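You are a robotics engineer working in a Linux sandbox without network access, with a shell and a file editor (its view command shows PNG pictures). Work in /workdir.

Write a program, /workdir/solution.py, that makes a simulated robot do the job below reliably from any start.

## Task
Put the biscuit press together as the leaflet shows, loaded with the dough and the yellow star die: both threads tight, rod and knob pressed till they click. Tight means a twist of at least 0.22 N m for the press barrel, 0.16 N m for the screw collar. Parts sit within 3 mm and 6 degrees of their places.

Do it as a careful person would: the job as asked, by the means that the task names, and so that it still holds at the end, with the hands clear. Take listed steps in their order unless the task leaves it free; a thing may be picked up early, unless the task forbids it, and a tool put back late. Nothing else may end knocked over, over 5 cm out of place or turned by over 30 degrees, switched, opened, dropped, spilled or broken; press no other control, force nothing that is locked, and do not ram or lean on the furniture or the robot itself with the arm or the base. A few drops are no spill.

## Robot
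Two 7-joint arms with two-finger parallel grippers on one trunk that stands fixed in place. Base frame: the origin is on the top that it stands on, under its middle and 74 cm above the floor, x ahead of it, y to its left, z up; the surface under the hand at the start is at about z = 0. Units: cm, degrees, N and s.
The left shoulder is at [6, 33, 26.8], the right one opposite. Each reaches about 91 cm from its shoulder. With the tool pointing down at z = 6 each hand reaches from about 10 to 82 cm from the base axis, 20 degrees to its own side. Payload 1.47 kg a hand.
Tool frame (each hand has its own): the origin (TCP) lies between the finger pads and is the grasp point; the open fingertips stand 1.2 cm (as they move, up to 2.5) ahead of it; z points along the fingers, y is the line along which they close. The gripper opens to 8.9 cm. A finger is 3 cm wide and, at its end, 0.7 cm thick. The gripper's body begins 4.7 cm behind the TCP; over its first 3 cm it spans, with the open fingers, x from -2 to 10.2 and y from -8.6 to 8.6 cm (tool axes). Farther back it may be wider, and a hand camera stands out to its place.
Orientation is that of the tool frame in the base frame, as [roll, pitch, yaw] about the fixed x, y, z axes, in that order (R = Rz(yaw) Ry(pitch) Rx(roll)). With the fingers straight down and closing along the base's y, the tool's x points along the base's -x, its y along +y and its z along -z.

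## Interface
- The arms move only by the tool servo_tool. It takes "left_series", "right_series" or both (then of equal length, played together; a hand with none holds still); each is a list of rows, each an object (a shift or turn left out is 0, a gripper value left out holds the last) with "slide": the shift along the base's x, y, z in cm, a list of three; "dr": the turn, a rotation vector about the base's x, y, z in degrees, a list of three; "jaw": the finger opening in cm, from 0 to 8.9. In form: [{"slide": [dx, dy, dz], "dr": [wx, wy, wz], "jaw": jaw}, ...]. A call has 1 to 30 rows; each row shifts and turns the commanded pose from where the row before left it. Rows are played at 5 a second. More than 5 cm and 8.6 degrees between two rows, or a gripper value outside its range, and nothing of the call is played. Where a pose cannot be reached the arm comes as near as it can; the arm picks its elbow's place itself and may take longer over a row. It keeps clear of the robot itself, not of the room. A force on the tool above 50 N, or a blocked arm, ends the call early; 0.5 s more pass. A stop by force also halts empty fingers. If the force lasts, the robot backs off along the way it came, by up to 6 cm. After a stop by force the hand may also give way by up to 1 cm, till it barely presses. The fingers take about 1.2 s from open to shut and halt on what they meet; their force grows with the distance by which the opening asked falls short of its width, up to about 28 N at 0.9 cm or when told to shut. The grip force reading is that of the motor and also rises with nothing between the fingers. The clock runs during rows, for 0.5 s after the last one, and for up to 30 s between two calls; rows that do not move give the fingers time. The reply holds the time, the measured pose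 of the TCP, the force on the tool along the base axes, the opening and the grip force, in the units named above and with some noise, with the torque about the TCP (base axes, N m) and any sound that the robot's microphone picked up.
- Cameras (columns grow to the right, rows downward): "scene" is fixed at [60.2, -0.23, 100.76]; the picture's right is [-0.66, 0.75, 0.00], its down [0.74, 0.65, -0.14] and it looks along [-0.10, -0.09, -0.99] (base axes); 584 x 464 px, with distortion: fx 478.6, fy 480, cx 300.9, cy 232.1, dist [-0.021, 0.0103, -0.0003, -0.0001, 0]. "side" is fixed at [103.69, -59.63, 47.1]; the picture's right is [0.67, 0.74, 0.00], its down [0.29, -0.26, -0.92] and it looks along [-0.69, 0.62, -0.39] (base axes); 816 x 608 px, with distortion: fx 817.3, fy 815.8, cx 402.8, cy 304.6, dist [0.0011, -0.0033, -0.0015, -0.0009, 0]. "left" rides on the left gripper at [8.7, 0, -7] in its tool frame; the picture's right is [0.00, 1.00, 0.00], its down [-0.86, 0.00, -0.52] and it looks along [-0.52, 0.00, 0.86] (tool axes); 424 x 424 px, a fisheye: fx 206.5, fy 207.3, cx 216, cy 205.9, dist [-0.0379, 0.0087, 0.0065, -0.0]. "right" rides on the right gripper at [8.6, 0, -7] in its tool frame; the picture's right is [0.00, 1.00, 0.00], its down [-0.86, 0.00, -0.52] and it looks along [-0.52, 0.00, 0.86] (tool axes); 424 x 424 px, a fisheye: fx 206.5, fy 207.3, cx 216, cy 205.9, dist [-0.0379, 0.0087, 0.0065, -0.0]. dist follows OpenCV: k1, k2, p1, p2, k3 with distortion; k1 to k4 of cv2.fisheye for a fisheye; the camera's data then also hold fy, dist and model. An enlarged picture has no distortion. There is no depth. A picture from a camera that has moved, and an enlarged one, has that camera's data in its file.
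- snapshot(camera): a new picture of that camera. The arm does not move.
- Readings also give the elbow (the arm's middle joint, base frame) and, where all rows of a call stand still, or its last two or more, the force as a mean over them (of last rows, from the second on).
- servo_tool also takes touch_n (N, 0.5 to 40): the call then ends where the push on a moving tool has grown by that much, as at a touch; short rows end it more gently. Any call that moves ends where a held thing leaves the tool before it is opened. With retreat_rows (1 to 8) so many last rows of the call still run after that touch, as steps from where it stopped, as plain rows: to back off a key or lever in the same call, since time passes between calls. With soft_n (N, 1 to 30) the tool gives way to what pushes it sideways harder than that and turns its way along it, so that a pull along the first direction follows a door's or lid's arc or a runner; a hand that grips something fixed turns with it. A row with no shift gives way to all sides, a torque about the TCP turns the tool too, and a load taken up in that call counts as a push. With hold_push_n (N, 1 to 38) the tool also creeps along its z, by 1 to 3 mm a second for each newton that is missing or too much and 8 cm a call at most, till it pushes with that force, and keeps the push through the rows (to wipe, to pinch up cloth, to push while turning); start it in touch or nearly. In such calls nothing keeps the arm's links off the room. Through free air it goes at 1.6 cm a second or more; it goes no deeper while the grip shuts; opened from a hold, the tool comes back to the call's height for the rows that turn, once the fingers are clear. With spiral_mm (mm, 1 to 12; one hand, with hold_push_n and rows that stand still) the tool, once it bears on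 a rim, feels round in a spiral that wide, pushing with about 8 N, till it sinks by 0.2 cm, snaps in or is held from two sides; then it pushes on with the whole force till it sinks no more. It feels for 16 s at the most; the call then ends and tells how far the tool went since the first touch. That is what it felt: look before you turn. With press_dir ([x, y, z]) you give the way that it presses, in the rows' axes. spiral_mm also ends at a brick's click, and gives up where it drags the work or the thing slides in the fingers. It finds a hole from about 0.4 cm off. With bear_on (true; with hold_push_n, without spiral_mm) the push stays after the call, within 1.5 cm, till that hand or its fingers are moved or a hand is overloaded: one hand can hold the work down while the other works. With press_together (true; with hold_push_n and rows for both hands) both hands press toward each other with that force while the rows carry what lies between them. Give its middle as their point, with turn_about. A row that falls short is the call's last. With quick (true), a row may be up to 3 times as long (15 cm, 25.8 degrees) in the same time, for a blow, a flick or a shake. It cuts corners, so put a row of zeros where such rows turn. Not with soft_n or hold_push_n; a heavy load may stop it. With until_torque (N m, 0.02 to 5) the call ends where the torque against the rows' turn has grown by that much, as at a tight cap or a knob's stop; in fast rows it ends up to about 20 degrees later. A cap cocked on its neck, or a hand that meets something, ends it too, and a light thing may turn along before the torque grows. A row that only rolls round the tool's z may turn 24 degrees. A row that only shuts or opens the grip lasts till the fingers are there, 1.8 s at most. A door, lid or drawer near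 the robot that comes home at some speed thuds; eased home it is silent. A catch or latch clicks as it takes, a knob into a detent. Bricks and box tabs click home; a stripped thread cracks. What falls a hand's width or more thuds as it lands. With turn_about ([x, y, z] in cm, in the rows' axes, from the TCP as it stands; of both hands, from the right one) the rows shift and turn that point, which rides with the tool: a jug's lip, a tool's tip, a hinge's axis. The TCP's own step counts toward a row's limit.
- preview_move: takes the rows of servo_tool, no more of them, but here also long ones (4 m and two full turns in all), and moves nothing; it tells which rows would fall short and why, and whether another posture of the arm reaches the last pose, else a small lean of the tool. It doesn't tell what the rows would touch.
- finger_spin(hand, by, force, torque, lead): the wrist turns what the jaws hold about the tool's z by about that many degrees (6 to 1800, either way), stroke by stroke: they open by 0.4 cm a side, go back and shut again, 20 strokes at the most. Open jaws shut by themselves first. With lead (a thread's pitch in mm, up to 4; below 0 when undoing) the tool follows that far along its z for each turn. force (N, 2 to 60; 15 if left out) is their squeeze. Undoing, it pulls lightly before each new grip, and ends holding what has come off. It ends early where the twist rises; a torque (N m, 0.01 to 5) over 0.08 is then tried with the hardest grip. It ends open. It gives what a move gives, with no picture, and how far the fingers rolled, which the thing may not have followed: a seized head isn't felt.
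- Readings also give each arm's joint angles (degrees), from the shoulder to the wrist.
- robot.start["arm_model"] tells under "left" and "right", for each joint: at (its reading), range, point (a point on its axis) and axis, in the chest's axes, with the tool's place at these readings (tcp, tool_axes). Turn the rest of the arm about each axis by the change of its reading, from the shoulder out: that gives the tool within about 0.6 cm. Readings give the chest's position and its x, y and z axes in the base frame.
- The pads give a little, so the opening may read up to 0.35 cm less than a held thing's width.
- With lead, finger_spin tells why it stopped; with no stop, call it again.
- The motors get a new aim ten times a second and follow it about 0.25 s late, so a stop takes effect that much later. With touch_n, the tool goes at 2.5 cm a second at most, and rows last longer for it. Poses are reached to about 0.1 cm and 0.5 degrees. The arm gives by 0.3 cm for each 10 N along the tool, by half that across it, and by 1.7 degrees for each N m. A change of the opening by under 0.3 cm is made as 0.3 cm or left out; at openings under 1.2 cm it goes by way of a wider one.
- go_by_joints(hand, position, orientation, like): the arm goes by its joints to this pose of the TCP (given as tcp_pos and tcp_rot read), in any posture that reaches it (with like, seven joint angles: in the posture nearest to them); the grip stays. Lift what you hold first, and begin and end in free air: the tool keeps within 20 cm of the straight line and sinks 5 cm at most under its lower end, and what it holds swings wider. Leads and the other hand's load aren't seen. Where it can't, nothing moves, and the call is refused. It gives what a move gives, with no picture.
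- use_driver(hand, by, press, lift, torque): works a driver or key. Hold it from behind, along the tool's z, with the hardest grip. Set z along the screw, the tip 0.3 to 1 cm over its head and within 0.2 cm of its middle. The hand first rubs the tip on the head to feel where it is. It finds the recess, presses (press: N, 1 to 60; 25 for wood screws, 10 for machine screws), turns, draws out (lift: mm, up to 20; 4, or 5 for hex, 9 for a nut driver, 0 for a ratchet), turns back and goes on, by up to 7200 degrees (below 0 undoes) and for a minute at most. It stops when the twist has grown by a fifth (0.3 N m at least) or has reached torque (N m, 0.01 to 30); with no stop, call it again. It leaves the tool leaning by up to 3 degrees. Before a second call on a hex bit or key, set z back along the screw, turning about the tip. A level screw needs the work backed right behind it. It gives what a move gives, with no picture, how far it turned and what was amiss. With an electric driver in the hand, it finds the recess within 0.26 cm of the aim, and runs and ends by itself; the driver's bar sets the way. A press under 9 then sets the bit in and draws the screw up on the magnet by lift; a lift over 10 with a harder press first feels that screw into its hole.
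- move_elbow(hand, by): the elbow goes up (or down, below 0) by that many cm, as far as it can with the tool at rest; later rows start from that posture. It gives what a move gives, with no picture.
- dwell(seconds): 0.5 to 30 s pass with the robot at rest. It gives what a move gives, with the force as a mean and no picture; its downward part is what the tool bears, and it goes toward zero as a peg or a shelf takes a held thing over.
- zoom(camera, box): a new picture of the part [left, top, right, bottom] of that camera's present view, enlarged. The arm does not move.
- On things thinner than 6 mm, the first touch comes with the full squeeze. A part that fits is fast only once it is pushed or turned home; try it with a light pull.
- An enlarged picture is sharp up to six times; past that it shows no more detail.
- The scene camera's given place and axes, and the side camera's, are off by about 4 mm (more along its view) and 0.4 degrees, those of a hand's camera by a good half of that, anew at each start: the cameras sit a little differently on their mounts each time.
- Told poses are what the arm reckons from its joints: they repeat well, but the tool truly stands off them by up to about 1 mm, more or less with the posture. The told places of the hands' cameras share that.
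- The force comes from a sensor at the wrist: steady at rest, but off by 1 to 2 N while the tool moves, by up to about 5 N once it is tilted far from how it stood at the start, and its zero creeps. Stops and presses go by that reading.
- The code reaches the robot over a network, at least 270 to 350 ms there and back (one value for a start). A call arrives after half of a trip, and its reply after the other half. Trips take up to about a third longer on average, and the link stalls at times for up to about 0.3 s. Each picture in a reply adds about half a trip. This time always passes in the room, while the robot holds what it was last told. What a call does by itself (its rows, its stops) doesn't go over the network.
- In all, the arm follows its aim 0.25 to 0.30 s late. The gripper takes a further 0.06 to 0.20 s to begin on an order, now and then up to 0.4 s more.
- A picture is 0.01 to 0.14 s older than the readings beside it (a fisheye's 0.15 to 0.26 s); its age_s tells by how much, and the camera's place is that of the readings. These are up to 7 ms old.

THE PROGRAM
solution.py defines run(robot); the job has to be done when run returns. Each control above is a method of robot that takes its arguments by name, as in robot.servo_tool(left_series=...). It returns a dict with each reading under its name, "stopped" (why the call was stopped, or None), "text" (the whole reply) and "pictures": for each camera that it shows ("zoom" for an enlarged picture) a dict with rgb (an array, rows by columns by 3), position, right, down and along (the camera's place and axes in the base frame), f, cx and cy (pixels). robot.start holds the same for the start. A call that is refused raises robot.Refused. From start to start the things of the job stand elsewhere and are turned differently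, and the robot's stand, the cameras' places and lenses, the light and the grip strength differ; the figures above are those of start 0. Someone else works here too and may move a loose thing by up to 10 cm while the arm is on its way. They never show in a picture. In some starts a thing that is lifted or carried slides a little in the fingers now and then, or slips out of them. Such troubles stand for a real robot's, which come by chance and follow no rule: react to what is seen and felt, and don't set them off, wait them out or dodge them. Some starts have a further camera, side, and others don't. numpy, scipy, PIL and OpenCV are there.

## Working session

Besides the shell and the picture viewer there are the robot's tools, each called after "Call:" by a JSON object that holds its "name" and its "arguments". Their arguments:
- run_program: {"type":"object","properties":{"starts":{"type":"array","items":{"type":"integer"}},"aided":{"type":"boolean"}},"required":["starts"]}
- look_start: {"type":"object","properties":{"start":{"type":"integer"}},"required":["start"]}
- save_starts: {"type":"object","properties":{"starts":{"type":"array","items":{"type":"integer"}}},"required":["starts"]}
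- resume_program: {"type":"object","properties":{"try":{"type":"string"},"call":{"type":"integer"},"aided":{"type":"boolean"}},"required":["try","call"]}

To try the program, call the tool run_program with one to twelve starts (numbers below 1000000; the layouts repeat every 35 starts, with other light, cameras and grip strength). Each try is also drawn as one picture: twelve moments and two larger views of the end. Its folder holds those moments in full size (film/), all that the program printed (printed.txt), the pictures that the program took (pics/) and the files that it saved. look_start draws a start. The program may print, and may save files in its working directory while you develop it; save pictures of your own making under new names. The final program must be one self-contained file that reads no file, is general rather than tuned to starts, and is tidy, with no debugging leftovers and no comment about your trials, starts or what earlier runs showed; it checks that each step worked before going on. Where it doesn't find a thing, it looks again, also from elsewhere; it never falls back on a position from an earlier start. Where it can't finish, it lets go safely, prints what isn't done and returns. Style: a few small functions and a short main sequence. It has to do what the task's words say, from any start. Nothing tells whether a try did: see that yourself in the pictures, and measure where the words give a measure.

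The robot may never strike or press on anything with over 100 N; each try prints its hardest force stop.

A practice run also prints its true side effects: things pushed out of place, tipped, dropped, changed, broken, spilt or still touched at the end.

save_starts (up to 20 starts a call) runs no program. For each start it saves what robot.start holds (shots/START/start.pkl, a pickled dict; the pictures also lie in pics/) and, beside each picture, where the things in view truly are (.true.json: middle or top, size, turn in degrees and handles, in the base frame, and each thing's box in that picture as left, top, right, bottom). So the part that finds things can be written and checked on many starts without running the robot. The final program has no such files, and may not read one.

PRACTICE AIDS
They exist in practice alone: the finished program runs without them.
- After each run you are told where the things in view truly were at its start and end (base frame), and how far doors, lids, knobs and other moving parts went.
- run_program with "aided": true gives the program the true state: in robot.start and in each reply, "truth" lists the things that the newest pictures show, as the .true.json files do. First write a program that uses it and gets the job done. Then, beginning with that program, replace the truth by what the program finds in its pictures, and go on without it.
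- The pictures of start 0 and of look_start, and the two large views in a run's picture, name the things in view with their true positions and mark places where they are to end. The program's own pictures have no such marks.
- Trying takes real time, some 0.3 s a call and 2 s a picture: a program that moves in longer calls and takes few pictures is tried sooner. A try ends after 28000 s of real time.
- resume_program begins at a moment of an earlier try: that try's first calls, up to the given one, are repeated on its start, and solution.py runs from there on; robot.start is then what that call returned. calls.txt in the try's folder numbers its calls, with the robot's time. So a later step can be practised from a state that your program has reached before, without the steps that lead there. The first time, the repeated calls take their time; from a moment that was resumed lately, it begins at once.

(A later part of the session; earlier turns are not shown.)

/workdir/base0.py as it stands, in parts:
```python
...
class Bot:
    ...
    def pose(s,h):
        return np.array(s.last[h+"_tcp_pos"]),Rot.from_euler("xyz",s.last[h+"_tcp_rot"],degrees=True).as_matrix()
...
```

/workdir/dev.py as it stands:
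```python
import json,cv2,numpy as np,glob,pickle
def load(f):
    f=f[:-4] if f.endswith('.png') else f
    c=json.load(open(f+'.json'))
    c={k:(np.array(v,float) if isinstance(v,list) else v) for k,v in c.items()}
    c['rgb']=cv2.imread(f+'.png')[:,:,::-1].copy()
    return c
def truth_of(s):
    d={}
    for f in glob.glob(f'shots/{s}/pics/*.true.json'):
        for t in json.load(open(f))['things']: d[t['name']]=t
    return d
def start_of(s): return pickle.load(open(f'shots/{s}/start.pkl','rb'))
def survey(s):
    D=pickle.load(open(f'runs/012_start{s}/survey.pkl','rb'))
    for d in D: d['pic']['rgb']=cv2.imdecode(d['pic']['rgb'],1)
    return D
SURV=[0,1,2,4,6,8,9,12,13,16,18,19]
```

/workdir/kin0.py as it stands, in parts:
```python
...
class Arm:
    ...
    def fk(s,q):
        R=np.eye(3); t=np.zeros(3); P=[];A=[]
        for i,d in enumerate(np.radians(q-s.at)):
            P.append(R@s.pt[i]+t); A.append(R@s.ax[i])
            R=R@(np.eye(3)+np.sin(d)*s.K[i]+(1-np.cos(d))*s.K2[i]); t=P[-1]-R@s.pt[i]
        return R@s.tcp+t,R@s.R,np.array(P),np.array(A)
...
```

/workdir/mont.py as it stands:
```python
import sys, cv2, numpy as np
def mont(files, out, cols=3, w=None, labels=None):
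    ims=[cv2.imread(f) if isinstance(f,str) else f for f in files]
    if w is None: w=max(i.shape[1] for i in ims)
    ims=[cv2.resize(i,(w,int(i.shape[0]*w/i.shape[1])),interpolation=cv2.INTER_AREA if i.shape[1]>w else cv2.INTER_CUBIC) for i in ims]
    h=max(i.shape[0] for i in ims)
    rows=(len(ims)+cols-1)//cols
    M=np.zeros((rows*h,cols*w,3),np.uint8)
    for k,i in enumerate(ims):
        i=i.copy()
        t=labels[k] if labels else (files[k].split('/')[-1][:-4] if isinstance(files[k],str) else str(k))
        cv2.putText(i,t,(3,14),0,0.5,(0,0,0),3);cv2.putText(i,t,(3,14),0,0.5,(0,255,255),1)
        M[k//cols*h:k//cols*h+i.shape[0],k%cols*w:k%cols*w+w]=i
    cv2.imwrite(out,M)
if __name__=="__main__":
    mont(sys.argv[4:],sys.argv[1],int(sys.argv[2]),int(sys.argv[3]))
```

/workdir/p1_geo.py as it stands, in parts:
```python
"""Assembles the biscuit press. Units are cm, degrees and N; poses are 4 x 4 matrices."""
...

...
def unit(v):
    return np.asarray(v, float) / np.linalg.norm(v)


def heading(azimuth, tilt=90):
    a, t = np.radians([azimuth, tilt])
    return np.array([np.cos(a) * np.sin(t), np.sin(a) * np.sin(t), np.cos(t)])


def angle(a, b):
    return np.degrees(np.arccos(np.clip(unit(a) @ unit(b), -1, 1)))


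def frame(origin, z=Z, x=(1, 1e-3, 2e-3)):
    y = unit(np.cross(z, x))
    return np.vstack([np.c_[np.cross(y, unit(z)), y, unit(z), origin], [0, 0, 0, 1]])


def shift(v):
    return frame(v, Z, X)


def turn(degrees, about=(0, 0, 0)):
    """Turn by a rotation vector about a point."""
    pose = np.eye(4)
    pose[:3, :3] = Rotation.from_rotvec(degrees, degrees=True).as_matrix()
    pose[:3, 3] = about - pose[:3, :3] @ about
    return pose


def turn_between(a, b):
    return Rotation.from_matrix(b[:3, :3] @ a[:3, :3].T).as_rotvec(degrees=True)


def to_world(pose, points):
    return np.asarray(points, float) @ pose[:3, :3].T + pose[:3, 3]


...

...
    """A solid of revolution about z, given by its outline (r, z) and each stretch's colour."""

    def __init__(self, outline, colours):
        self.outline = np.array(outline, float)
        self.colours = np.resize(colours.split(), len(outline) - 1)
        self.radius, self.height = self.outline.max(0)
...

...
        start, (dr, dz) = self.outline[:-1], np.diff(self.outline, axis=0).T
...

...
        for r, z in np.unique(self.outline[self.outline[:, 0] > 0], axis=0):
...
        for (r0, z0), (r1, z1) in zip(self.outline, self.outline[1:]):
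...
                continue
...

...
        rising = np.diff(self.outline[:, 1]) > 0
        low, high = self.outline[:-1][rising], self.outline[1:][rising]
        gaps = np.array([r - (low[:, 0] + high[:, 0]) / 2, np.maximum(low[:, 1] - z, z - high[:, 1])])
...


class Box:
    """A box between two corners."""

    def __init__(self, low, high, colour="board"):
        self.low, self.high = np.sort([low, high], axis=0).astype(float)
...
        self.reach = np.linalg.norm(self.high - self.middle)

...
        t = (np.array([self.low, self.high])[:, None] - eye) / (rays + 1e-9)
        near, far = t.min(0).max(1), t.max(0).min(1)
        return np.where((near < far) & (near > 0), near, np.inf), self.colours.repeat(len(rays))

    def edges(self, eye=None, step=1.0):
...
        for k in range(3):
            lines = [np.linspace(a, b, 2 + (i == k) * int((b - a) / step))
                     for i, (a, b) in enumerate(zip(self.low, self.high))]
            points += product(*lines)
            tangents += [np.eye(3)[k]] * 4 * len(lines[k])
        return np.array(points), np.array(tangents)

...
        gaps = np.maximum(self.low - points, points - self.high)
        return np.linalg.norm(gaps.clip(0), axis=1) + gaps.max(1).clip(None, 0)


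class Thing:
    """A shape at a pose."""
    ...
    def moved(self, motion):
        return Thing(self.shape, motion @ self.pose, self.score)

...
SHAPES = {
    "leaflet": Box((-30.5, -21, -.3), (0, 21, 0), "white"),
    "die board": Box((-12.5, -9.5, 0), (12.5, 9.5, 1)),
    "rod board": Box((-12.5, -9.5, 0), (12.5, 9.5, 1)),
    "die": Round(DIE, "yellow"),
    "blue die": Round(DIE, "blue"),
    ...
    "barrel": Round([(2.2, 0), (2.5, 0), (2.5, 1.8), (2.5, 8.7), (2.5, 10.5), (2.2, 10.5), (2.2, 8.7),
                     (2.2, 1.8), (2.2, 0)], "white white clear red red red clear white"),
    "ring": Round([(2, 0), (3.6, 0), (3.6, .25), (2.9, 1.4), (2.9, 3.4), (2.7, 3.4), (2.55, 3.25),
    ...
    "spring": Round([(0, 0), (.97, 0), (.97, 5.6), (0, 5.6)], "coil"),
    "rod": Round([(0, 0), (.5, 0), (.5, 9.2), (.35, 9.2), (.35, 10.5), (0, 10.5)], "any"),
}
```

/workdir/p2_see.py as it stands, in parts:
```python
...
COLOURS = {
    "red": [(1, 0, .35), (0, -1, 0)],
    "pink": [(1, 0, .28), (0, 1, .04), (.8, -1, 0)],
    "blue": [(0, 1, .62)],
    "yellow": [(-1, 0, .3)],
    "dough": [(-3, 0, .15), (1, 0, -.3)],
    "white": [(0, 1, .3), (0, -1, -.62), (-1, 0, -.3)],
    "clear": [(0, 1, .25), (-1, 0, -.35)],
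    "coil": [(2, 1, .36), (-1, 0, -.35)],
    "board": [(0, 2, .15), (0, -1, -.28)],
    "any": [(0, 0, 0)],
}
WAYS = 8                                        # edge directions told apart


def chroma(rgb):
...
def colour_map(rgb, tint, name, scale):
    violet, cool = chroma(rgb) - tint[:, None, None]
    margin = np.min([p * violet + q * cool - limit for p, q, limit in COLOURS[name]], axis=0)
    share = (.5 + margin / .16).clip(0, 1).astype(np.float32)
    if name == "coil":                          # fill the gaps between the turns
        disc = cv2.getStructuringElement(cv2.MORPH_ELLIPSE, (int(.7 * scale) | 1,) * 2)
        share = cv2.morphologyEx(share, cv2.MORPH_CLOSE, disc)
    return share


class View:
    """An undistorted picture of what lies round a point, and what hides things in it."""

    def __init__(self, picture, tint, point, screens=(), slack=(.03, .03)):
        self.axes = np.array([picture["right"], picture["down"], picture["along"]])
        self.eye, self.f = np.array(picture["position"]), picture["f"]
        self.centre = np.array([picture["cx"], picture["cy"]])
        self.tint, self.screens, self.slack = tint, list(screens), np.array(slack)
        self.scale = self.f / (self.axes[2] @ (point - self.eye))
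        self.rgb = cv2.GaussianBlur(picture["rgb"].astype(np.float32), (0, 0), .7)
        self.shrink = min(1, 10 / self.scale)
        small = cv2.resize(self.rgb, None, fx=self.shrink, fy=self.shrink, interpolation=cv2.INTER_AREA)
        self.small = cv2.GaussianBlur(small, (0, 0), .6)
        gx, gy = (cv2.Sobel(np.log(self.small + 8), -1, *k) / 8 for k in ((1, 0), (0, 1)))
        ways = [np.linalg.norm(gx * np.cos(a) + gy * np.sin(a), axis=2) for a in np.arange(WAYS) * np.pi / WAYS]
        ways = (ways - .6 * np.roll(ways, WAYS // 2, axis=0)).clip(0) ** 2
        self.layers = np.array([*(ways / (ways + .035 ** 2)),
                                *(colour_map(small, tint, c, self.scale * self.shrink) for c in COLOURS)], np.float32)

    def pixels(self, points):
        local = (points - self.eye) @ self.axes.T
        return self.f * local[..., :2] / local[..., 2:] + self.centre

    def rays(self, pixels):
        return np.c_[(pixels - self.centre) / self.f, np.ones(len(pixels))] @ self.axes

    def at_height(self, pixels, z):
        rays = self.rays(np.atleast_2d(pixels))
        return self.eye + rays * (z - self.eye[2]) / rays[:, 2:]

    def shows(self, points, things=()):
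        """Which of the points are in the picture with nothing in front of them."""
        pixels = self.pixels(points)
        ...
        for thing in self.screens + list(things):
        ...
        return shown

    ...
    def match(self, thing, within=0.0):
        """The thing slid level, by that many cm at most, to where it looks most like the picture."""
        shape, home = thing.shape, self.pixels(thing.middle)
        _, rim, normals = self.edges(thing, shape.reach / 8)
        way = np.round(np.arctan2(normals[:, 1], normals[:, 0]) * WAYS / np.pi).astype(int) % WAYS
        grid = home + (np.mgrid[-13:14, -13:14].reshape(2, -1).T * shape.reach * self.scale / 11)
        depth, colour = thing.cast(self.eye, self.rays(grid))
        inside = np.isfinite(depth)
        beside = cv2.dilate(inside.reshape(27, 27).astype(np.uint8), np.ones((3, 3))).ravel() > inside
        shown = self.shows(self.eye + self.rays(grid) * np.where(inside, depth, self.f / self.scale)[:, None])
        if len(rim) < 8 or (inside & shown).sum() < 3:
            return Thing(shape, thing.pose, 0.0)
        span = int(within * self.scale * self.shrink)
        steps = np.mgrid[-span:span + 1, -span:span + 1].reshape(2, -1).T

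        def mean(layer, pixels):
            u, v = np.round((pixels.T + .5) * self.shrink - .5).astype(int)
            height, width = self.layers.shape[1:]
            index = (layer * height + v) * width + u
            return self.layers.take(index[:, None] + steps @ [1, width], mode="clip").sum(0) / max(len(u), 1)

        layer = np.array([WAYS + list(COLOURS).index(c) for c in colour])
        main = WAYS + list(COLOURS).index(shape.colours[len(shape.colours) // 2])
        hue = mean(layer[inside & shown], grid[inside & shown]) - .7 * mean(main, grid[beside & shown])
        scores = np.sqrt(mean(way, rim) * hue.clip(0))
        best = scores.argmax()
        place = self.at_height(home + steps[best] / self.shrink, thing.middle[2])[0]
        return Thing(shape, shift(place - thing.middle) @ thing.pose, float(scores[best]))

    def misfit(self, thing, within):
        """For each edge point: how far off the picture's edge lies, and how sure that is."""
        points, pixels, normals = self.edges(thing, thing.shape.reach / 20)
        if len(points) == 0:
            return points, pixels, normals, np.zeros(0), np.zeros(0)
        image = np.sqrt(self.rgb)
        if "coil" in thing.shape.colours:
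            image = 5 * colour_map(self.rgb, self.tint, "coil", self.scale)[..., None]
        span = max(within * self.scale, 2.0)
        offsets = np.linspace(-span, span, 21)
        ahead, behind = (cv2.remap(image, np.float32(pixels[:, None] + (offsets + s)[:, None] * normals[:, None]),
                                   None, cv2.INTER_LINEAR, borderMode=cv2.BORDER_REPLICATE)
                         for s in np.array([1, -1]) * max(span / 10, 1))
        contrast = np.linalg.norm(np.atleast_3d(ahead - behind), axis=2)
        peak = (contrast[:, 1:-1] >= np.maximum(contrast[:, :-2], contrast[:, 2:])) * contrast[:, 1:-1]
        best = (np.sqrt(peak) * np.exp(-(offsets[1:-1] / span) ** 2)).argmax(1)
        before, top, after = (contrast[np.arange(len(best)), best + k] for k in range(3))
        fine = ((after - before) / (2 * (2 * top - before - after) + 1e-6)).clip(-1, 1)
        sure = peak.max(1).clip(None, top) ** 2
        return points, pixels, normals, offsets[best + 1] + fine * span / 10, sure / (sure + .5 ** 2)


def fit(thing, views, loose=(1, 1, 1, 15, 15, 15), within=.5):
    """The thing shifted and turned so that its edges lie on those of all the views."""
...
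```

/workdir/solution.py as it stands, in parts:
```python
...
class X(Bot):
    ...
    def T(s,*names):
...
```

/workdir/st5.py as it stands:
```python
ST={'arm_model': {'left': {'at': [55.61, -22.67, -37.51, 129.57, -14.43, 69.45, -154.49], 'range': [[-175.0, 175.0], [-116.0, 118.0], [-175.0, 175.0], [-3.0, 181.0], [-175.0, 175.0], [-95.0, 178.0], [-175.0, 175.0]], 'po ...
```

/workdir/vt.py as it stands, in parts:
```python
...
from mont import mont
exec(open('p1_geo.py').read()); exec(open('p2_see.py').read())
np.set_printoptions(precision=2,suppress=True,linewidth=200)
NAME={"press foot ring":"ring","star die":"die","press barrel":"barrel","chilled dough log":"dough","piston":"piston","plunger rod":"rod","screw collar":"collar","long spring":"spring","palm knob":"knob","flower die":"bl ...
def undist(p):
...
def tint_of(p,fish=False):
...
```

View /workdir/v/a.png

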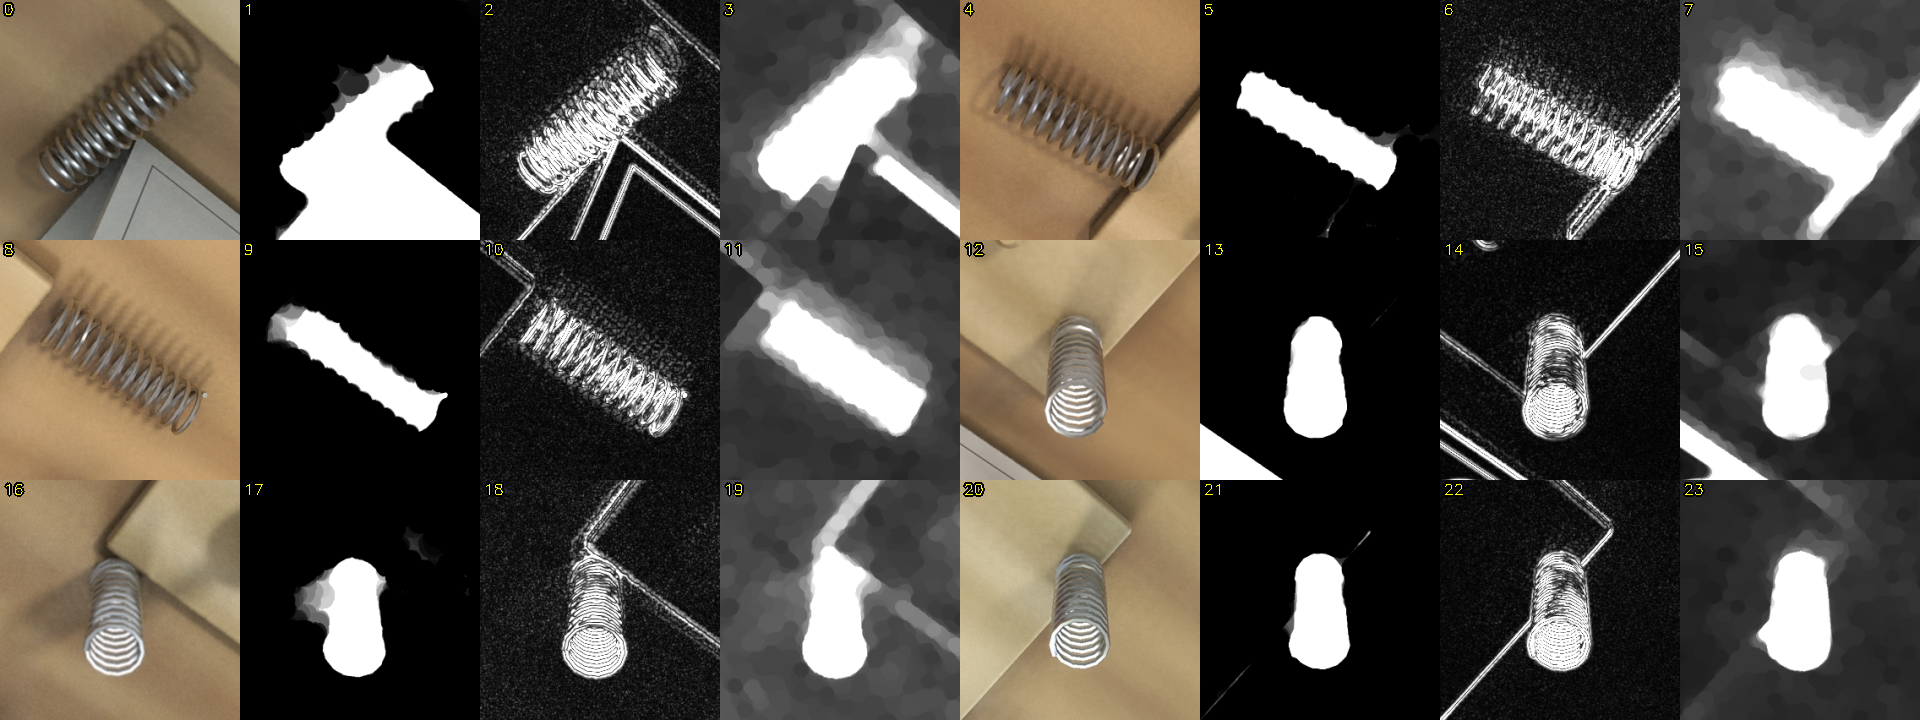

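```bash
cd /workdir; python3 - <<'E'
s=open('p1_geo.py').read()
a=s.index('class Round:'); b=s.index('class Box:')
s=s[:a]+'''class Round:
    """A solid of revolution about z, made of coloured stretches from one (r, z) to the next."""

    def __init__(self, stretches, colours):
        self.stretches, self.colours = np.array(stretches, float), np.array(colours)
        self.corners = np.unique(self.stretches.reshape(-1, 2), axis=0)
        self.radius, self.height = self.corners.max(0)
        self.middle = Z * self.height / 2
        self.reach = np.hypot(self.radius, self.height / 2)
        self.colour = "red" if "red" in colours else colours[-1]
        self.mark = Z * self.stretches[self.colours == self.colour, :, 1].mean()

    def cast(self, eye, rays):
        """How many ray lengths away each ray meets the surface, and the colour there."""
        start = self.stretches[:, 0]
        dr, dz = (self.stretches[:, 1] - start).T
        dz = np.where(abs(dz) < 1e-3, 1e-3, dz)
        r0, r1 = start[:, 0] + dr / dz * (eye[2] - start[:, 1]), dr / dz * rays[:, 2:]
        a = (rays[:, :2] ** 2).sum(1)[:, None] - r1 ** 2 + 1e-12
        b = (rays[:, :2] @ eye[:2])[:, None] - r0 * r1
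        square = b * b - a * (eye[:2] @ eye[:2] - r0 ** 2)
        t = (-b + np.sqrt(abs(square)) * [[[-1]], [[1]]]) / a
        along = (eye[2] + t * rays[:, 2:] - start[:, 1]) / dz
        t = np.where((square > 0) & (t > 0) & (abs(along - .5) <= .5), t, np.inf).min(0)
        return t.min(1), self.colours[t.argmin(1)]

    def edges(self, eye, step):
        """Points and tangents along the rims and the two side contours."""
        points, tangents = [], []
        for r, z in self.corners[self.corners[:, 0] > 0]:
            a = np.linspace(0, 2 * np.pi, max(10, int(6.3 * r / step)), endpoint=False)
            points.append(np.c_[r * np.cos(a), r * np.sin(a), 0 * a + z])
            tangents.append(np.c_[-np.sin(a), np.cos(a), 0 * a])
        for (r0, z0), (r1, z1) in self.stretches:
            if z1 - z0 < step:
                continue
            graze = (r0 + (r1 - r0) / (z1 - z0) * (eye[2] - z0)) / (np.hypot(*eye[:2]) + 1e-6)
            for side in (-1, 1) if abs(graze) < 1 else ():
                out = heading(np.degrees(np.arctan2(eye[1], eye[0]) + side * np.arccos(graze)))
                line = out * (r1 - r0) + Z * (z1 - z0)
                part = np.arange(step / 2, z1 - z0, step)[:, None] / (z1 - z0)
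                points.append(out * r0 + Z * z0 + part * line)
                tangents.append(np.tile(unit(line), (len(part), 1)))
        return np.vstack(points), np.vstack(tangents)

    def distance(self, points):
        """Distance to the outer surface, below 0 inside."""
        r, z = np.hypot(points[:, :1], points[:, 1:2]), points[:, 2:]
        walls = self.stretches[self.stretches[:, 1, 1] > self.stretches[:, 0, 1]]
        gaps = np.array([r - walls[:, :, 0].mean(1), np.maximum(walls[:, 0, 1] - z, z - walls[:, 1, 1])])
        return (np.linalg.norm(gaps.clip(0), axis=0) + gaps.max(0).clip(None, 0)).min(1)


def lathe(outline, colours):
    return Round(list(zip(outline, outline[1:])), np.resize(colours.split(), len(outline) - 1))


def stack(heights):
    """The named parts on one axis, each at its height."""
    return Round(np.vstack([SHAPES[name].stretches + [0, z] for name, z in heights.items()]),
                 np.concatenate([SHAPES[name].colours for name in heights]))


'''+s[b:]
s=s.replace('''        self.colours = np.array([colour])
        self.middle = (self.low + self.high) / 2
''','''        self.colour, self.colours = colour, np.array([colour])
        self.middle = self.mark = (self.low + self.high) / 2
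''')
a=s.index('DIE = ')
s=s[:a]+s[a:].replace('Round(','lathe(').replace('"white white clear red red red clear white"','"white white any red red red any white"').replace('(0, 10.5)], "any")','(0, 10.5)], "any any metal any metal")')
s+='''# The tilts in which each part can come to rest.
RESTS = {"die": (0,), "blue die": (0,), "pink die": (0,), "ring": (0,), "barrel": (90, 0, 180),
         "collar": (0, 180, 90), "knob": (0, 180, 60), "piston": (0, 180, 110), "dough": (0, 90),
         "spring": (0, 90), "rod": (0, 90)}
'''
open('p1_geo.py','w').write(s)
s=open('p2_see.py').read()
s=s.replace('''    "clear": [(0, 1, .25), (-1, 0, -.35)],
''','''    "metal": [(0, 1, .27), (-1, 0, -.35)],
''').replace('''    "any": [(0, 0, 0)],
''','')
a=s.index('    if name == "coil"'); b=s.index('class View')
s=s[:a]+'''    if name == "coil":                          # grey and finely striped, with the gaps filled in
        disc = cv2.getStructuringElement(cv2.MORPH_ELLIPSE, (int(.5 * scale + 1.5) | 1,) * 2)
        shade = np.log(rgb + 8)
        stripes = np.linalg.norm(shade - cv2.GaussianBlur(shade, (0, 0), max(.06 * scale, 1.2)), axis=2)
        share, stripes = (cv2.morphologyEx(m, cv2.MORPH_CLOSE, disc) for m in (share, stripes))
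        share = np.minimum(share, (cv2.morphologyEx(stripes, cv2.MORPH_OPEN, disc) * 14 - .5).clip(0))
    return share


'''+s[b:]
a=s.index('        self.shrink = min'); b=s.index('    def pixels')
s=s[:a]+'''        self.shrink = min(1, 10 / self.scale)
        self.coil = colour_map(self.rgb, tint, "coil", self.scale)
        small, coil = (cv2.GaussianBlur(cv2.resize(m, None, fx=self.shrink, fy=self.shrink,
                                                   interpolation=cv2.INTER_AREA), (0, 0), .5)
                       for m in (self.rgb, self.coil))
        gx, gy = (cv2.Sobel(np.log(small + 8), -1, *k) / 8 for k in ((1, 0), (0, 1)))
        ways = [np.linalg.norm(gx * np.cos(a) + gy * np.sin(a), axis=2) for a in np.arange(WAYS) * np.pi / WAYS]
        ways = (ways - .6 * np.roll(ways, WAYS // 2, axis=0)).clip(0) ** 2
        hues = [coil if c == "coil" else colour_map(small, tint, c, 0) for c in COLOURS]
        self.layers = np.array([*(ways / (ways + .035 ** 2)), *hues], np.float32)

'''+s[b:]
a=s.index('        if len(rim) < 8'); b=s.index('        best = scores.argmax()')
s=s[:a]+'''        tinted = inside & shown & (colour != "any")
        if len(rim) < 8:
            return Thing(shape, thing.pose)
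        span = int(within * self.scale * self.shrink)
        steps = np.mgrid[-span:span + 1, -span:span + 1].reshape(2, -1).T

        def mean(layer, pixels, default=0.0):
            u, v = np.round((pixels.T + .5) * self.shrink - .5).astype(int)
            height, width = self.layers.shape[1:]
            index = ((layer * height + v) * width + u)[:, None] + steps @ [1, width]
            return (self.layers.take(index, mode="clip").sum(0) + 2 * default) / (len(u) + 2)

        hue = (mean(np.array([LAYER[c] for c in colour[tinted]], int), grid[tinted], .7)
               - .6 * mean(LAYER[shape.colour], grid[beside & shown]))
        edge = hue if shape.colour == "coil" else mean(way, rim)
        scores = np.sqrt(edge.clip(0) * hue.clip(0)) * min(1, 2 * shown[inside].mean() if inside.any() else 0)
'''+s[b:]
s=s.replace('''edge directions told apart
''','''edge directions told apart
LAYER = {colour: WAYS + k for k, colour in enumerate(COLOURS)}
''')
s=s.replace('''        image = np.sqrt(self.rgb)
        if "coil" in thing.shape.colours:
            image = 5 * colour_map(self.rgb, self.tint, "coil", self.scale)[..., None]
''','''        image = 5 * self.coil if thing.shape.colour == "coil" else np.sqrt(self.rgb)
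''').replace("self.tint, self.screens, self.slack = tint, list","self.screens, self.slack = list")
s+='''

def polish(thing, view, steps=(8, 4)):
    """The thing swung about its middle, and slid a little, for as long as it matches better."""
    thing = view.match(thing, .5)
    pivots = [Z] if isinstance(thing.shape, Box) else thing.pose.T[:2, :3]
    for step in steps:
        for _ in range(4):
            best = max((view.match(thing.moved(turn(sign * step * pivot, thing.middle)), .4)
                        for pivot in pivots for sign in (-1, 1)), key=lambda t: t.score)
            if best.score < thing.score + .005:
                break
            thing = best
    return thing


def lowest(thing):
    r, z = thing.shape.corners.T
    return thing.foot[2] + (z * thing.axis[2] - r * np.hypot(*thing.axis[:2])).min()


def rest_poses(name, shape, floor):
    """Every way in which the thing may rest on a surface at that height."""
    if name == "leaflet":
        return [Thing(shape, turn(a * Z) @ turn(60 * Y)) for a in range(-12, 13, 2)]
    if isinstance(shape, Box):
        return [Thing(shape, turn(a * Z)) for a in range(-30, 31, 3)]
    things = [Thing(shape, frame(0 * Z, heading(a, tilt))) for tilt in RESTS.get(name, (0,))
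              for a in range(0, 360, 15 if tilt % 180 else 360)]
    return [thing.moved(shift(Z * (floor - lowest(thing)))) for thing in things]


def blobs(view, shape, count=6):
    """The pixels where the shape's colour gathers most on the table."""
    share = view.layers[LAYER[shape.colour]]
    pixels = (np.mgrid[:share.shape[0], :share.shape[1]][::-1].reshape(2, -1).T + .5) / view.shrink - .5
    places = view.at_height(pixels, 1.0)
    within = ((places > TABLE[0]) & (places < TABLE[1])).all(1) & view.shows(places)
    size = getattr(shape, "radius", shape.reach / 1.5) * view.scale * view.shrink
    share = cv2.GaussianBlur(share * within.reshape(share.shape), (0, 0), .6 * size)
    peaks = np.flatnonzero((share == cv2.dilate(share, np.ones((int(size) + 2,) * 2))) & (share > .1))
    return pixels[peaks[np.argsort(-share.flat[peaks])[:count]]]


def search(name, shape, view, pixel):
    """The best pose of the thing with its colour at that pixel."""
    found = []
    for thing in rest_poses(name, shape, 2.0 if "die" in name else .5):
        mark = to_world(thing.pose, shape.mark)
        thing = thing.moved(shift(view.at_height(pixel, mark[2])[0] - mark))
        found.append(view.match(thing, 1 + shape.reach / 6))
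    return polish(max(found, key=lambda t: t.score), view, (8, 4) if isinstance(shape, Round) else (1,))
'''
s=s.replace('WAYS = 8 ','TABLE = np.array([(8, -58, -1), (70, 52, 9)])    # where things may be\nWAYS = 8 ')
open('p2_see.py','w').write(s)
E
cat > /tmp/c.py <<'E'
exec(open('vt.py').read())
for s in SURV:
    D=survey(s); ST=start_of(s); T=D[0]['truth']; pic=undist(D[0]['pic'])
    v=View(pic,tint_of(ST['pictures']['scene']),np.array([45,0,0.])); t0=time.time()
    L=max((search('leaflet',SHAPES['leaflet'],v,p) for p in blobs(v,SHAPES['leaflet'],2)),key=lambda t:t.score)
    L=fit(L,[v],(2,2,.1,.3,2,3),1.5)
    c=T['biscuit press leaflet']; print(s,'scale %.1f'%v.scale,'leaf %.2f'%L.score,L.foot-c['centre'],'tilt %.1f'%angle(L.axis,Z),'yaw %.1f'%(np.degrees(np.arctan2(*L.pose[1::-1,1]))-c['yaw']))
    v.screens=[L]; o=''
    for n,k in NAME.items():
        if k=='leaflet': continue
        R=[search(k,SHAPES[k],v,p) for p in blobs(v,SHAPES[k])]
        e=[np.linalg.norm((r.middle-T[n]['centre'])[:2]) for r in R]
        g=max([(r.score,x,angle(r.axis,Z)) for r,x in zip(R,e) if x<2.5]+[(0,9,0)]); b=max([r.score for r,x in zip(R,e) if x>=2.5 and 'board' not in k]+[0])
        o+=' %s %.2f/%.2f(%.1f%s)'%(k[:4],g[0],b,g[1],'' if abs(g[2]-T[n]['tilt'])<15 else ' %d!%d'%(g[2],T[n]['tilt']))
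    print('  ',o,'%.1fs'%(time.time()-t0))
E
python3 - </tmp/c.py
```

```text
0 scale 4.7 leaf 0.74 [  9.15  -0.11 -13.4 ] tilt 60.8 yaw -0.2
    ring 0.91/0.58(0.1) die 0.87/0.00(0.1) barr 0.87/0.71(0.5) doug 0.78/0.35(0.6) pist 0.90/0.68(0.1 180!0) rod 0.00/0.63(9.0) coll 0.88/0.68(0.4) spri 0.68/0.74(0.3) knob 0.81/0.62(0.1) blue 0.79/0.00(0.2) pink 0.81/0.00(0.3) die  0.75/0.00(0.4) rod  0.78/0.00(0.1) 2.9s
1 scale 4.4 leaf 0.80 [  8.91  -0.24 -13.42] tilt 60.9 yaw -0.3
    ring 0.92/0.56(0.7) die 0.86/0.00(0.6) barr 0.83/0.65(0.5) doug 0.77/0.34(0.8) pist 0.91/0.76(0.3 180!21) rod 0.00/0.54(9.0) coll 0.88/0.69(0.7 180!0) spri 0.00/0.68(9.0 0!90) knob 0.84/0.62(0.5) blue 0.82/0.27(0.6) pink 0.77/0.00(0.6) die  0.69/0.00(0.6) rod  0.78/0.00(0.6) 3.0s
2 scale 5.1 leaf 0.71 [ 10.11  -0.39 -13.43] tilt 60.9 yaw -0.2
    ring 0.85/0.68(0.9) die 0.89/0.00(0.8) barr 0.83/0.66(0.4) doug 0.73/0.31(0.3) pist 0.91/0.65(1.3 171!20) rod 0.00/0.52(9.0) coll 0.88/0.60(0.3) spri 0.69/0.71(0.4) knob 0.87/0.63(0.3) blue 0.82/0.00(0.7) pink 0.84/0.00(0.7) die  0.64/0.00(0.8) rod  0.73/0.00(0.5) 3.0s
4 scale 5.0 leaf 0.56 [  8.63  -4.55 -13.26] tilt 59.7 yaw 0.3
    ring 0.88/0.69(0.7) die 0.90/0.00(0.9) barr 0.86/0.70(1.1) doug 0.81/0.31(0.7) pist 0.91/0.64(0.7 172!0) rod 0.00/0.56(9.0) coll 0.84/0.70(1.2) spri 0.00/0.63(9.0 0!90) knob 0.86/0.70(1.4) blue 0.84/0.00(0.7) pink 0.83/0.00(0.8) die  0.72/0.00(0.8) rod  0.69/0.00(1.1) 3.1s
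6 scale 4.6 leaf 0.78 [  9.77  -0.13 -13.37] tilt 60.5 yaw -0.5
    ring 0.90/0.55(0.4) die 0.91/0.00(0.3) barr 0.85/0.70(0.5) doug 0.75/0.29(0.5) pist 0.90/0.72(0.9 180!0) rod 0.00/0.64(9.0) coll 0.88/0.70(0.2 160!0) spri 0.65/0.67(0.2) knob 0.88/0.63(0.6) blue 0.78/0.00(0.3) pink 0.79/0.00(0.3) die  0.58/0.00(0.1) rod  0.77/0.00(0.2) 3.2s
8 scale 5.6 leaf 0.83 [  8.27  -0.05 -13.47] tilt 61.3 yaw -0.2
    ring 0.89/0.70(0.9) die 0.88/0.00(0.9) barr 0.86/0.67(1.1) doug 0.81/0.34(1.1) pist 0.90/0.56(0.8 180!0) rod 0.00/0.57(9.0) coll 0.86/0.62(1.2) spri 0.81/0.70(1.4) knob 0.85/0.62(1.1) blue 0.82/0.00(1.0) pink 0.82/0.21(0.9) die  0.67/0.00(0.8) rod  0.78/0.00(1.2) 3.1s
9 scale 6.2 leaf 0.70 [  9.35   0.02 -13.26] tilt 59.8 yaw -0.4
    ring 0.88/0.54(0.5) die 0.89/0.00(0.4) barr 0.83/0.69(0.6) doug 0.79/0.32(0.4) pist 0.92/0.65(0.7 180!0) rod 0.00/0.57(9.0) coll 0.89/0.59(0.1) spri 0.77/0.72(0.2) knob 0.81/0.61(0.4) blue 0.83/0.00(0.5) pink 0.82/0.00(0.5) die  0.74/0.00(0.4) rod  0.75/0.00(0.3) 3.1s
12 scale 5.7 leaf 0.35 [  1.44   2.13 -13.36] tilt 60.4 yaw -0.0
    ring 0.91/0.54(0.8) die 0.89/0.00(0.7) barr 0.84/0.76(0.9) doug 0.72/0.33(0.5) pist 0.00/0.58(9.0 0!23) rod 0.00/0.54(9.0) coll 0.89/0.76(0.3) spri 0.00/0.71(9.0) knob 0.85/0.68(0.2) blue 0.82/0.46(0.5) pink 0.82/0.36(0.6) die  0.73/0.00(0.7) rod  0.73/0.00(0.5) 3.4s
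13 scale 5.3 leaf 0.51 [  9.4  -10.38 -12.99] tilt 57.8 yaw 0.9
    ring 0.93/0.67(0.7) die 0.87/0.00(0.7) barr 0.86/0.72(0.5) doug 0.79/0.36(0.5) pist 0.00/0.60(9.0) rod 0.00/0.55(9.0) coll 0.88/0.78(0.9) spri 0.73/0.81(0.6) knob 0.83/0.67(0.7) blue 0.82/0.00(0.7) pink 0.81/0.22(0.7) die  0.69/0.00(0.6) rod  0.78/0.00(0.8) 3.2s
16 scale 4.6 leaf 0.82 [ 10.92  -0.04 -13.41] tilt 60.8 yaw -0.5
    ring 0.88/0.57(1.5) die 0.88/0.00(1.4) barr 0.88/0.66(1.2) doug 0.75/0.33(1.2) pist 0.93/0.74(1.5 168!26) rod 0.00/0.65(9.0) coll 0.88/0.76(1.5 172!0) spri 0.67/0.67(1.5) knob 0.86/0.63(1.4 56!0) blue 0.83/0.00(1.4) pink 0.81/0.00(1.4) die  0.62/0.00(1.6) rod  0.75/0.00(1.7) 3.0s
18 scale 4.2 leaf 0.80 [  9.35   0.52 -13.44] tilt 61.1 yaw -0.5
    ring 0.88/0.55(0.6) die 0.90/0.00(0.4) barr 0.82/0.67(0.7) doug 0.67/0.34(0.3) pist 0.00/0.71(9.0 0!22) rod 0.00/0.64(9.0) coll 0.88/0.69(0.6 180!0) spri 0.00/0.66(9.0) knob 0.85/0.63(0.4 8!180) blue 0.82/0.37(0.4) pink 0.82/0.00(0.6) die  0.67/0.00(0.5) rod  0.77/0.00(0.6) 3.0s
19 scale 4.1 leaf 0.82 [  9.56   0.56 -13.38] tilt 60.6 yaw 0.7
    ring 0.92/0.59(0.2) die 0.82/0.00(0.2) barr 0.88/0.69(0.1) doug 0.79/0.35(0.2) pist 0.90/0.70(0.7 180!23) rod 0.00/0.57(9.0) coll 0.88/0.68(0.2 172!19) spri 0.00/0.76(9.0 0!90) knob 0.85/0.62(0.4 56!0) blue 0.81/0.27(0.2) pink 0.78/0.00(0.4) die  0.67/0.00(0.3) rod  0.76/0.00(0.2) 2.9s
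```

```bash
cd /workdir; cat > /tmp/c.py <<'E'
exec(open('vt.py').read()); exec(open('base0.py').read().split('class Bot')[0]); exec(open('kin0.py').read())
ST=start_of(0)
for h in('left','right'):
    A=Arm(ST,h); print(h,A.lo,A.hi,A.at)
    p,R,P,Ax=A.fk(np.zeros(7)); print(np.c_[P,Ax],p)
    p,R,P,Ax=A.fk(A.at); print(np.c_[P,Ax],p,ST[h+'_elbow'])
print([s for s in range(20) if 'side' in start_of(s)['pictures']])
E
python3 - </tmp/c.py; ls runs/0{04,08,09,10,11}_start5/pics | head -60; ls runs/002_start0/pics runs/003_start0/pics | head -70
```

```text
left [-175. -116. -175.   -3. -175.  -95. -175.] [175. 118. 175. 181. 175. 178. 175.] [  37.    -24.49  -16.91  129.1    -7.17   74.76 -156.53]
[[  6.01  33.01  26.79   0.     0.    -1.  ]
 [  6.01  33.01  26.79   0.     1.     0.  ]
 [  6.02  33.01  56.1   -0.    -0.    -1.  ]
 [ 11.26  33.01  56.09   0.     1.    -0.  ]
 [  3.52  33.01  90.35  -0.    -0.    -1.  ]
 [  3.52  33.01  90.35   0.     1.    -0.  ]
 [ -4.08  33.01 100.05  -0.    -0.    -1.  ]] [ -4.08  33.02 115.02]
[[ 6.01 33.01 26.79  0.    0.   -1.  ]
 [ 6.01 33.01 26.79  0.6   0.8   0.  ]
 [-3.68 40.32 53.46  0.33 -0.25 -0.91]
 [ 0.89 38.79 55.54  0.36  0.92 -0.12]
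 [33.43 25.71 53.83 -0.88  0.38  0.27]
 [33.43 25.71 53.83  0.4   0.92 -0.  ]
 [40.37 22.69 44.1   0.   -0.    1.  ]] [40.32 22.7  29.13] [0.9, 38.82, 55.62]
right [-175. -116. -175.   -3. -175.  -95. -175.] [175. 118. 175. 181. 175. 178. 175.] [  81.72  -27.03  -49.84  123.66  -21.07   75.51 -139.25]
[[  5.99 -32.99  26.79   0.     0.     1.  ]
 [  5.99 -32.99  26.79   0.     1.     0.  ]
 [  5.98 -32.99  56.09  -0.     0.     1.  ]
 [ 11.24 -32.99  56.09   0.     1.    -0.  ]
 [  3.49 -32.99  90.34  -0.     0.     1.  ]
 [  3.49 -32.99  90.34   0.     1.    -0.  ]
 [ -4.11 -32.98 100.03   0.     0.     1.  ]] [ -4.1  -32.98 115.01]
[[  5.99 -32.99  26.79   0.     0.     1.  ]
 [  5.99 -32.99  26.79  -0.99   0.14   0.  ]
 [  4.06 -46.17  52.89  -0.07  -0.45   0.89]
 [  8.47 -43.76  54.43  -0.54   0.77   0.35]
 [ 36.82 -23.1   52.88   0.73   0.63  -0.25]
 [ 36.82 -23.1   52.88  -0.65   0.76  -0.  ]
 [ 42.59 -18.16  43.19   0.    -0.    -1.  ]] [ 42.61 -18.16  28.21] [8.52, -43.8, 54.4]
[0, 1, 2, 3, 4, 5, 6, 7, 8, 9, 10, 11, 12, 13, 14, 15, 16, 17, 18, 19]
runs/004_start5/pics:
000_left.json
000_left.png
000_right.json
000_right.png
000_scene.json
000_scene.png
000_side.json
000_side.png
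004_scene.json
004_scene.png
005_side.json
005_side.png
011_scene.json
011_scene.png
012_side.json
012_side.png
014_scene.json
014_scene.png
015_side.json
015_side.png
017_zoom.json
017_zoom.png
020_zoom.json
020_zoom.png
023_scene.json
023_scene.png
024_side.json
024_side.png
025_zoom.json
025_zoom.png
034_scene.json
034_scene.png
035_side.json
035_side.png
037_zoom.json
037_zoom.png
044_scene.json
044_scene.png
045_side.json
045_side.png
047_scene.json
047_scene.png
048_side.json
048_side.png
050_scene.json
050_scene.png
051_side.json
051_side.png
052_zoom.json
052_zoom.png
054_scene.json
054_scene.png
055_side.json
055_side.png
056_zoom.json
056_zoom.png

runs/008_start5/pics:
096_scene.json
runs/002_start0/pics:
000_left.json
000_left.png
000_right.json
000_right.png
000_scene.json
000_scene.png
000_side.json
000_side.png
002_side.json
002_side.png
003_zoom.json
003_zoom.png
004_zoom.json
004_zoom.png
005_zoom.json
005_zoom.png
006_zoom.json
006_zoom.png
007_zoom.json
007_zoom.png
009_zoom.json
009_zoom.png
010_zoom.json
010_zoom.png
011_zoom.json
011_zoom.png
012_zoom.json
012_zoom.png
013_zoom.json
013_zoom.png

runs/003_start0/pics:
000_left.json
000_left.png
000_right.json
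000_right.png
000_scene.json
000_scene.png
000_side.json
000_side.png
002_zoom.json
002_zoom.png
003_zoom.json
003_zoom.png
004_zoom.json
004_zoom.png
005_zoom.json
005_zoom.png
006_zoom.json
006_zoom.png
007_zoom.json
007_zoom.png
008_zoom.json
008_zoom.png
010_zoom.json
010_zoom.png
011_zoom.json
011_zoom.png
015_zoom.json
015_zoom.png
017_zoom.json
017_zoom.png
020_zoom.json
020_zoom.png
022_zoom.json
022_zoom.png
025_zoom.json
025_zoom.png
027_zoom.json
```

```bash
cd /workdir; cat > p3_arm.py <<'E'


# ---------------------------------------------------------------- the robot's body

SIDE = {"left": 1, "right": -1}
OTHER = {"left": "right", "right": "left"}
WIDE = 8.9
PAD = 1.55                                      # half a finger's width


def fingertip(jaw):
    """How far the fingertips stand ahead of the TCP at that opening."""
    return np.sqrt(5.47 ** 2 - (jaw / 2 - .95) ** 2) - 3


def gripper(pose, jaw):
    """The gripper as boxes; the first six are its fingers."""
    y, z = jaw / 2, fingertip(jaw)
    boxes = [Box((-PAD, s * (y + a), z - b), (PAD, s * (y + c), z - d)) for s in (-1, 1)
             for a, b, c, d in ((0, 4.4, .7, 0), (.7, 4.4, 1.3, 1.1), (0, 6.5, 2.8, 3.6))]
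    boxes += [Box((-2, -y - 4.4, -9), (2.8, y + 4.4, -4.6)), Box((-3.8, -4.5, -15), (3.8, 4.5, -8.5)),
              Box((-5.5, -1.6, -12.3), (-3.2, 1.6, -8.5)), Box((7.5, -1.6, -10.4), (11.1, 1.6, -6.8)),
              Box((3.7, -1, -13), (8.5, 1, -9))]
    return [Thing(box, pose) for box in boxes]


@cache
def gripper_points(jaw):
    return np.vstack([part.shape.edges(step=.6 if k < 6 else 1.5)[0] for k, part in enumerate(gripper(np.eye(4), jaw))])


def clearance(points, things, radii=0.0):
    """The least gap between balls at the points and the table or the things."""
    centre = points.mean(0)
    spread = np.linalg.norm(points - centre, axis=1).max() + np.max(radii) + 4
    near = [t for t in things if np.linalg.norm(t.middle - centre) < spread + t.shape.reach]
    return min([(points[:, 2] - radii).min()] + [(t.distance(points) - radii).min() for t in near])


class Arm:
    """One arm's kinematics and bulk."""

    def __init__(self, start, hand):
        model = start["arm_model"][hand]
        chest = np.vstack([np.c_[np.transpose(start["chest axes"]), start["chest position"]], [0, 0, 0, 1]])
        self.zero, (self.low, self.high) = np.array(model["at"]), np.transpose(model["range"])
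        self.points, self.axes = to_world(chest, model["point"]), np.array(model["axis"]) @ chest[:3, :3].T
        self.tool = chest @ frame(model["tcp"], model["tool_axes"][2], model["tool_axes"][0])

    def forward(self, joints):
        """The tool's pose, and a point and the direction of each joint's axis."""
        turns = Rotation.from_rotvec(self.axes * (joints - self.zero)[:, None], degrees=True).as_matrix()
        pose, points, axes = np.eye(4), [], []
        for point, axis, rotation in zip(self.points, self.axes, turns):
            points.append(pose[:3, :3] @ point + pose[:3, 3])
            axes.append(pose[:3, :3] @ axis)
            pose[:3, :3] = pose[:3, :3] @ rotation
            pose[:3, 3] = points[-1] - pose[:3, :3] @ point
        return pose @ self.tool, np.array(points), np.array(axes)

    def inverse(self, goal, joints):
        """Joints that reach the goal with the third left as it is, or None."""
        joints = np.array(joints, float)
        for _ in range(25):
            pose, points, axes = self.forward(joints)
            error = np.r_[(goal - pose)[:3, 3] / 30, np.radians(turn_between(pose, goal))]
            if abs(error).max() < .002:
                joints[::2] = (joints[::2] + 180) % 360 - 180
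                return joints if (joints > self.low + 6).all() and (joints < self.high - 6).all() else None
            slopes = np.vstack([np.cross(axes, pose[:3, 3] - points).T / 30, axes.T]) * [1, 1, 0, 1, 1, 1, 1]
            step = slopes.T @ np.linalg.solve(slopes @ slopes.T + 1e-4 * np.eye(6), error)
            joints += np.degrees(step) * min(1, .6 / abs(step).max())
        return None

    def balls(self, joints):
        """Centres and radii of balls that cover the links."""
        pose, p, a = self.forward(joints)
        flange = to_world(pose, -18 * Z)
        spine = [p[1], p[2], p[3], p[3] + (p[4] - p[3]) * .3, p[4], p[6], flange]
        links = [np.linspace(start, end, 6) for start, end in zip(spine, spine[1:])]
        bulges = [p[k] + a[k] * np.array([[-6], [6]]) for k in (1, 3, 5)]
        centres = np.vstack(links + bulges)
        return centres, np.full(len(centres), 5.0)
E
sed -i 's/^from itertools import product/from functools import cache\nfrom itertools import product/' p1_geo.py
cat >> vt.py <<'E'
exec(open('p3_arm.py').read())
def rpose(r,h): 
    T=np.eye(4); T[:3,:3]=Rotation.from_euler('xyz',r[h+'_tcp_rot'],degrees=True).as_matrix(); T[:3,3]=r[h+'_tcp_pos']; return T
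E
cat > /tmp/c.py <<'E'
exec(open('vt.py').read())
ims=[]
for s,c in[(0,'side'),(3,'side'),(7,'side'),(16,'scene'),(18,'scene'),(1,'scene')]:
    ST=start_of(s); pic=undist(ST['pictures'][c]); v=View(pic,np.zeros(2),np.array([45,0,0.])); up=1.5
    im=cv2.resize(pic['rgb'][:,:,::-1],None,fx=up,fy=up).copy()
    for h in SIDE:
        A=Arm(ST,h); C,R=A.balls(np.array(ST[h+'_joint angles']))
        for p,r in zip(C,R): cv2.circle(im,tuple((v.pixels(p)*up).astype(int)),int(up*r*v.f/np.linalg.norm(p-v.eye)),(0,160,0),1)
        for u in v.pixels(to_world(rpose(ST,h),gripper_points(8.9)))*up: cv2.circle(im,tuple(u.astype(int)),0,(0,0,255),-1)
    ims.append(im)
mont(ims,'v/a.png',2,950)
print(len(gripper_points(8.9)))
E
python3 - </tmp/c.py
```

```text
744
```

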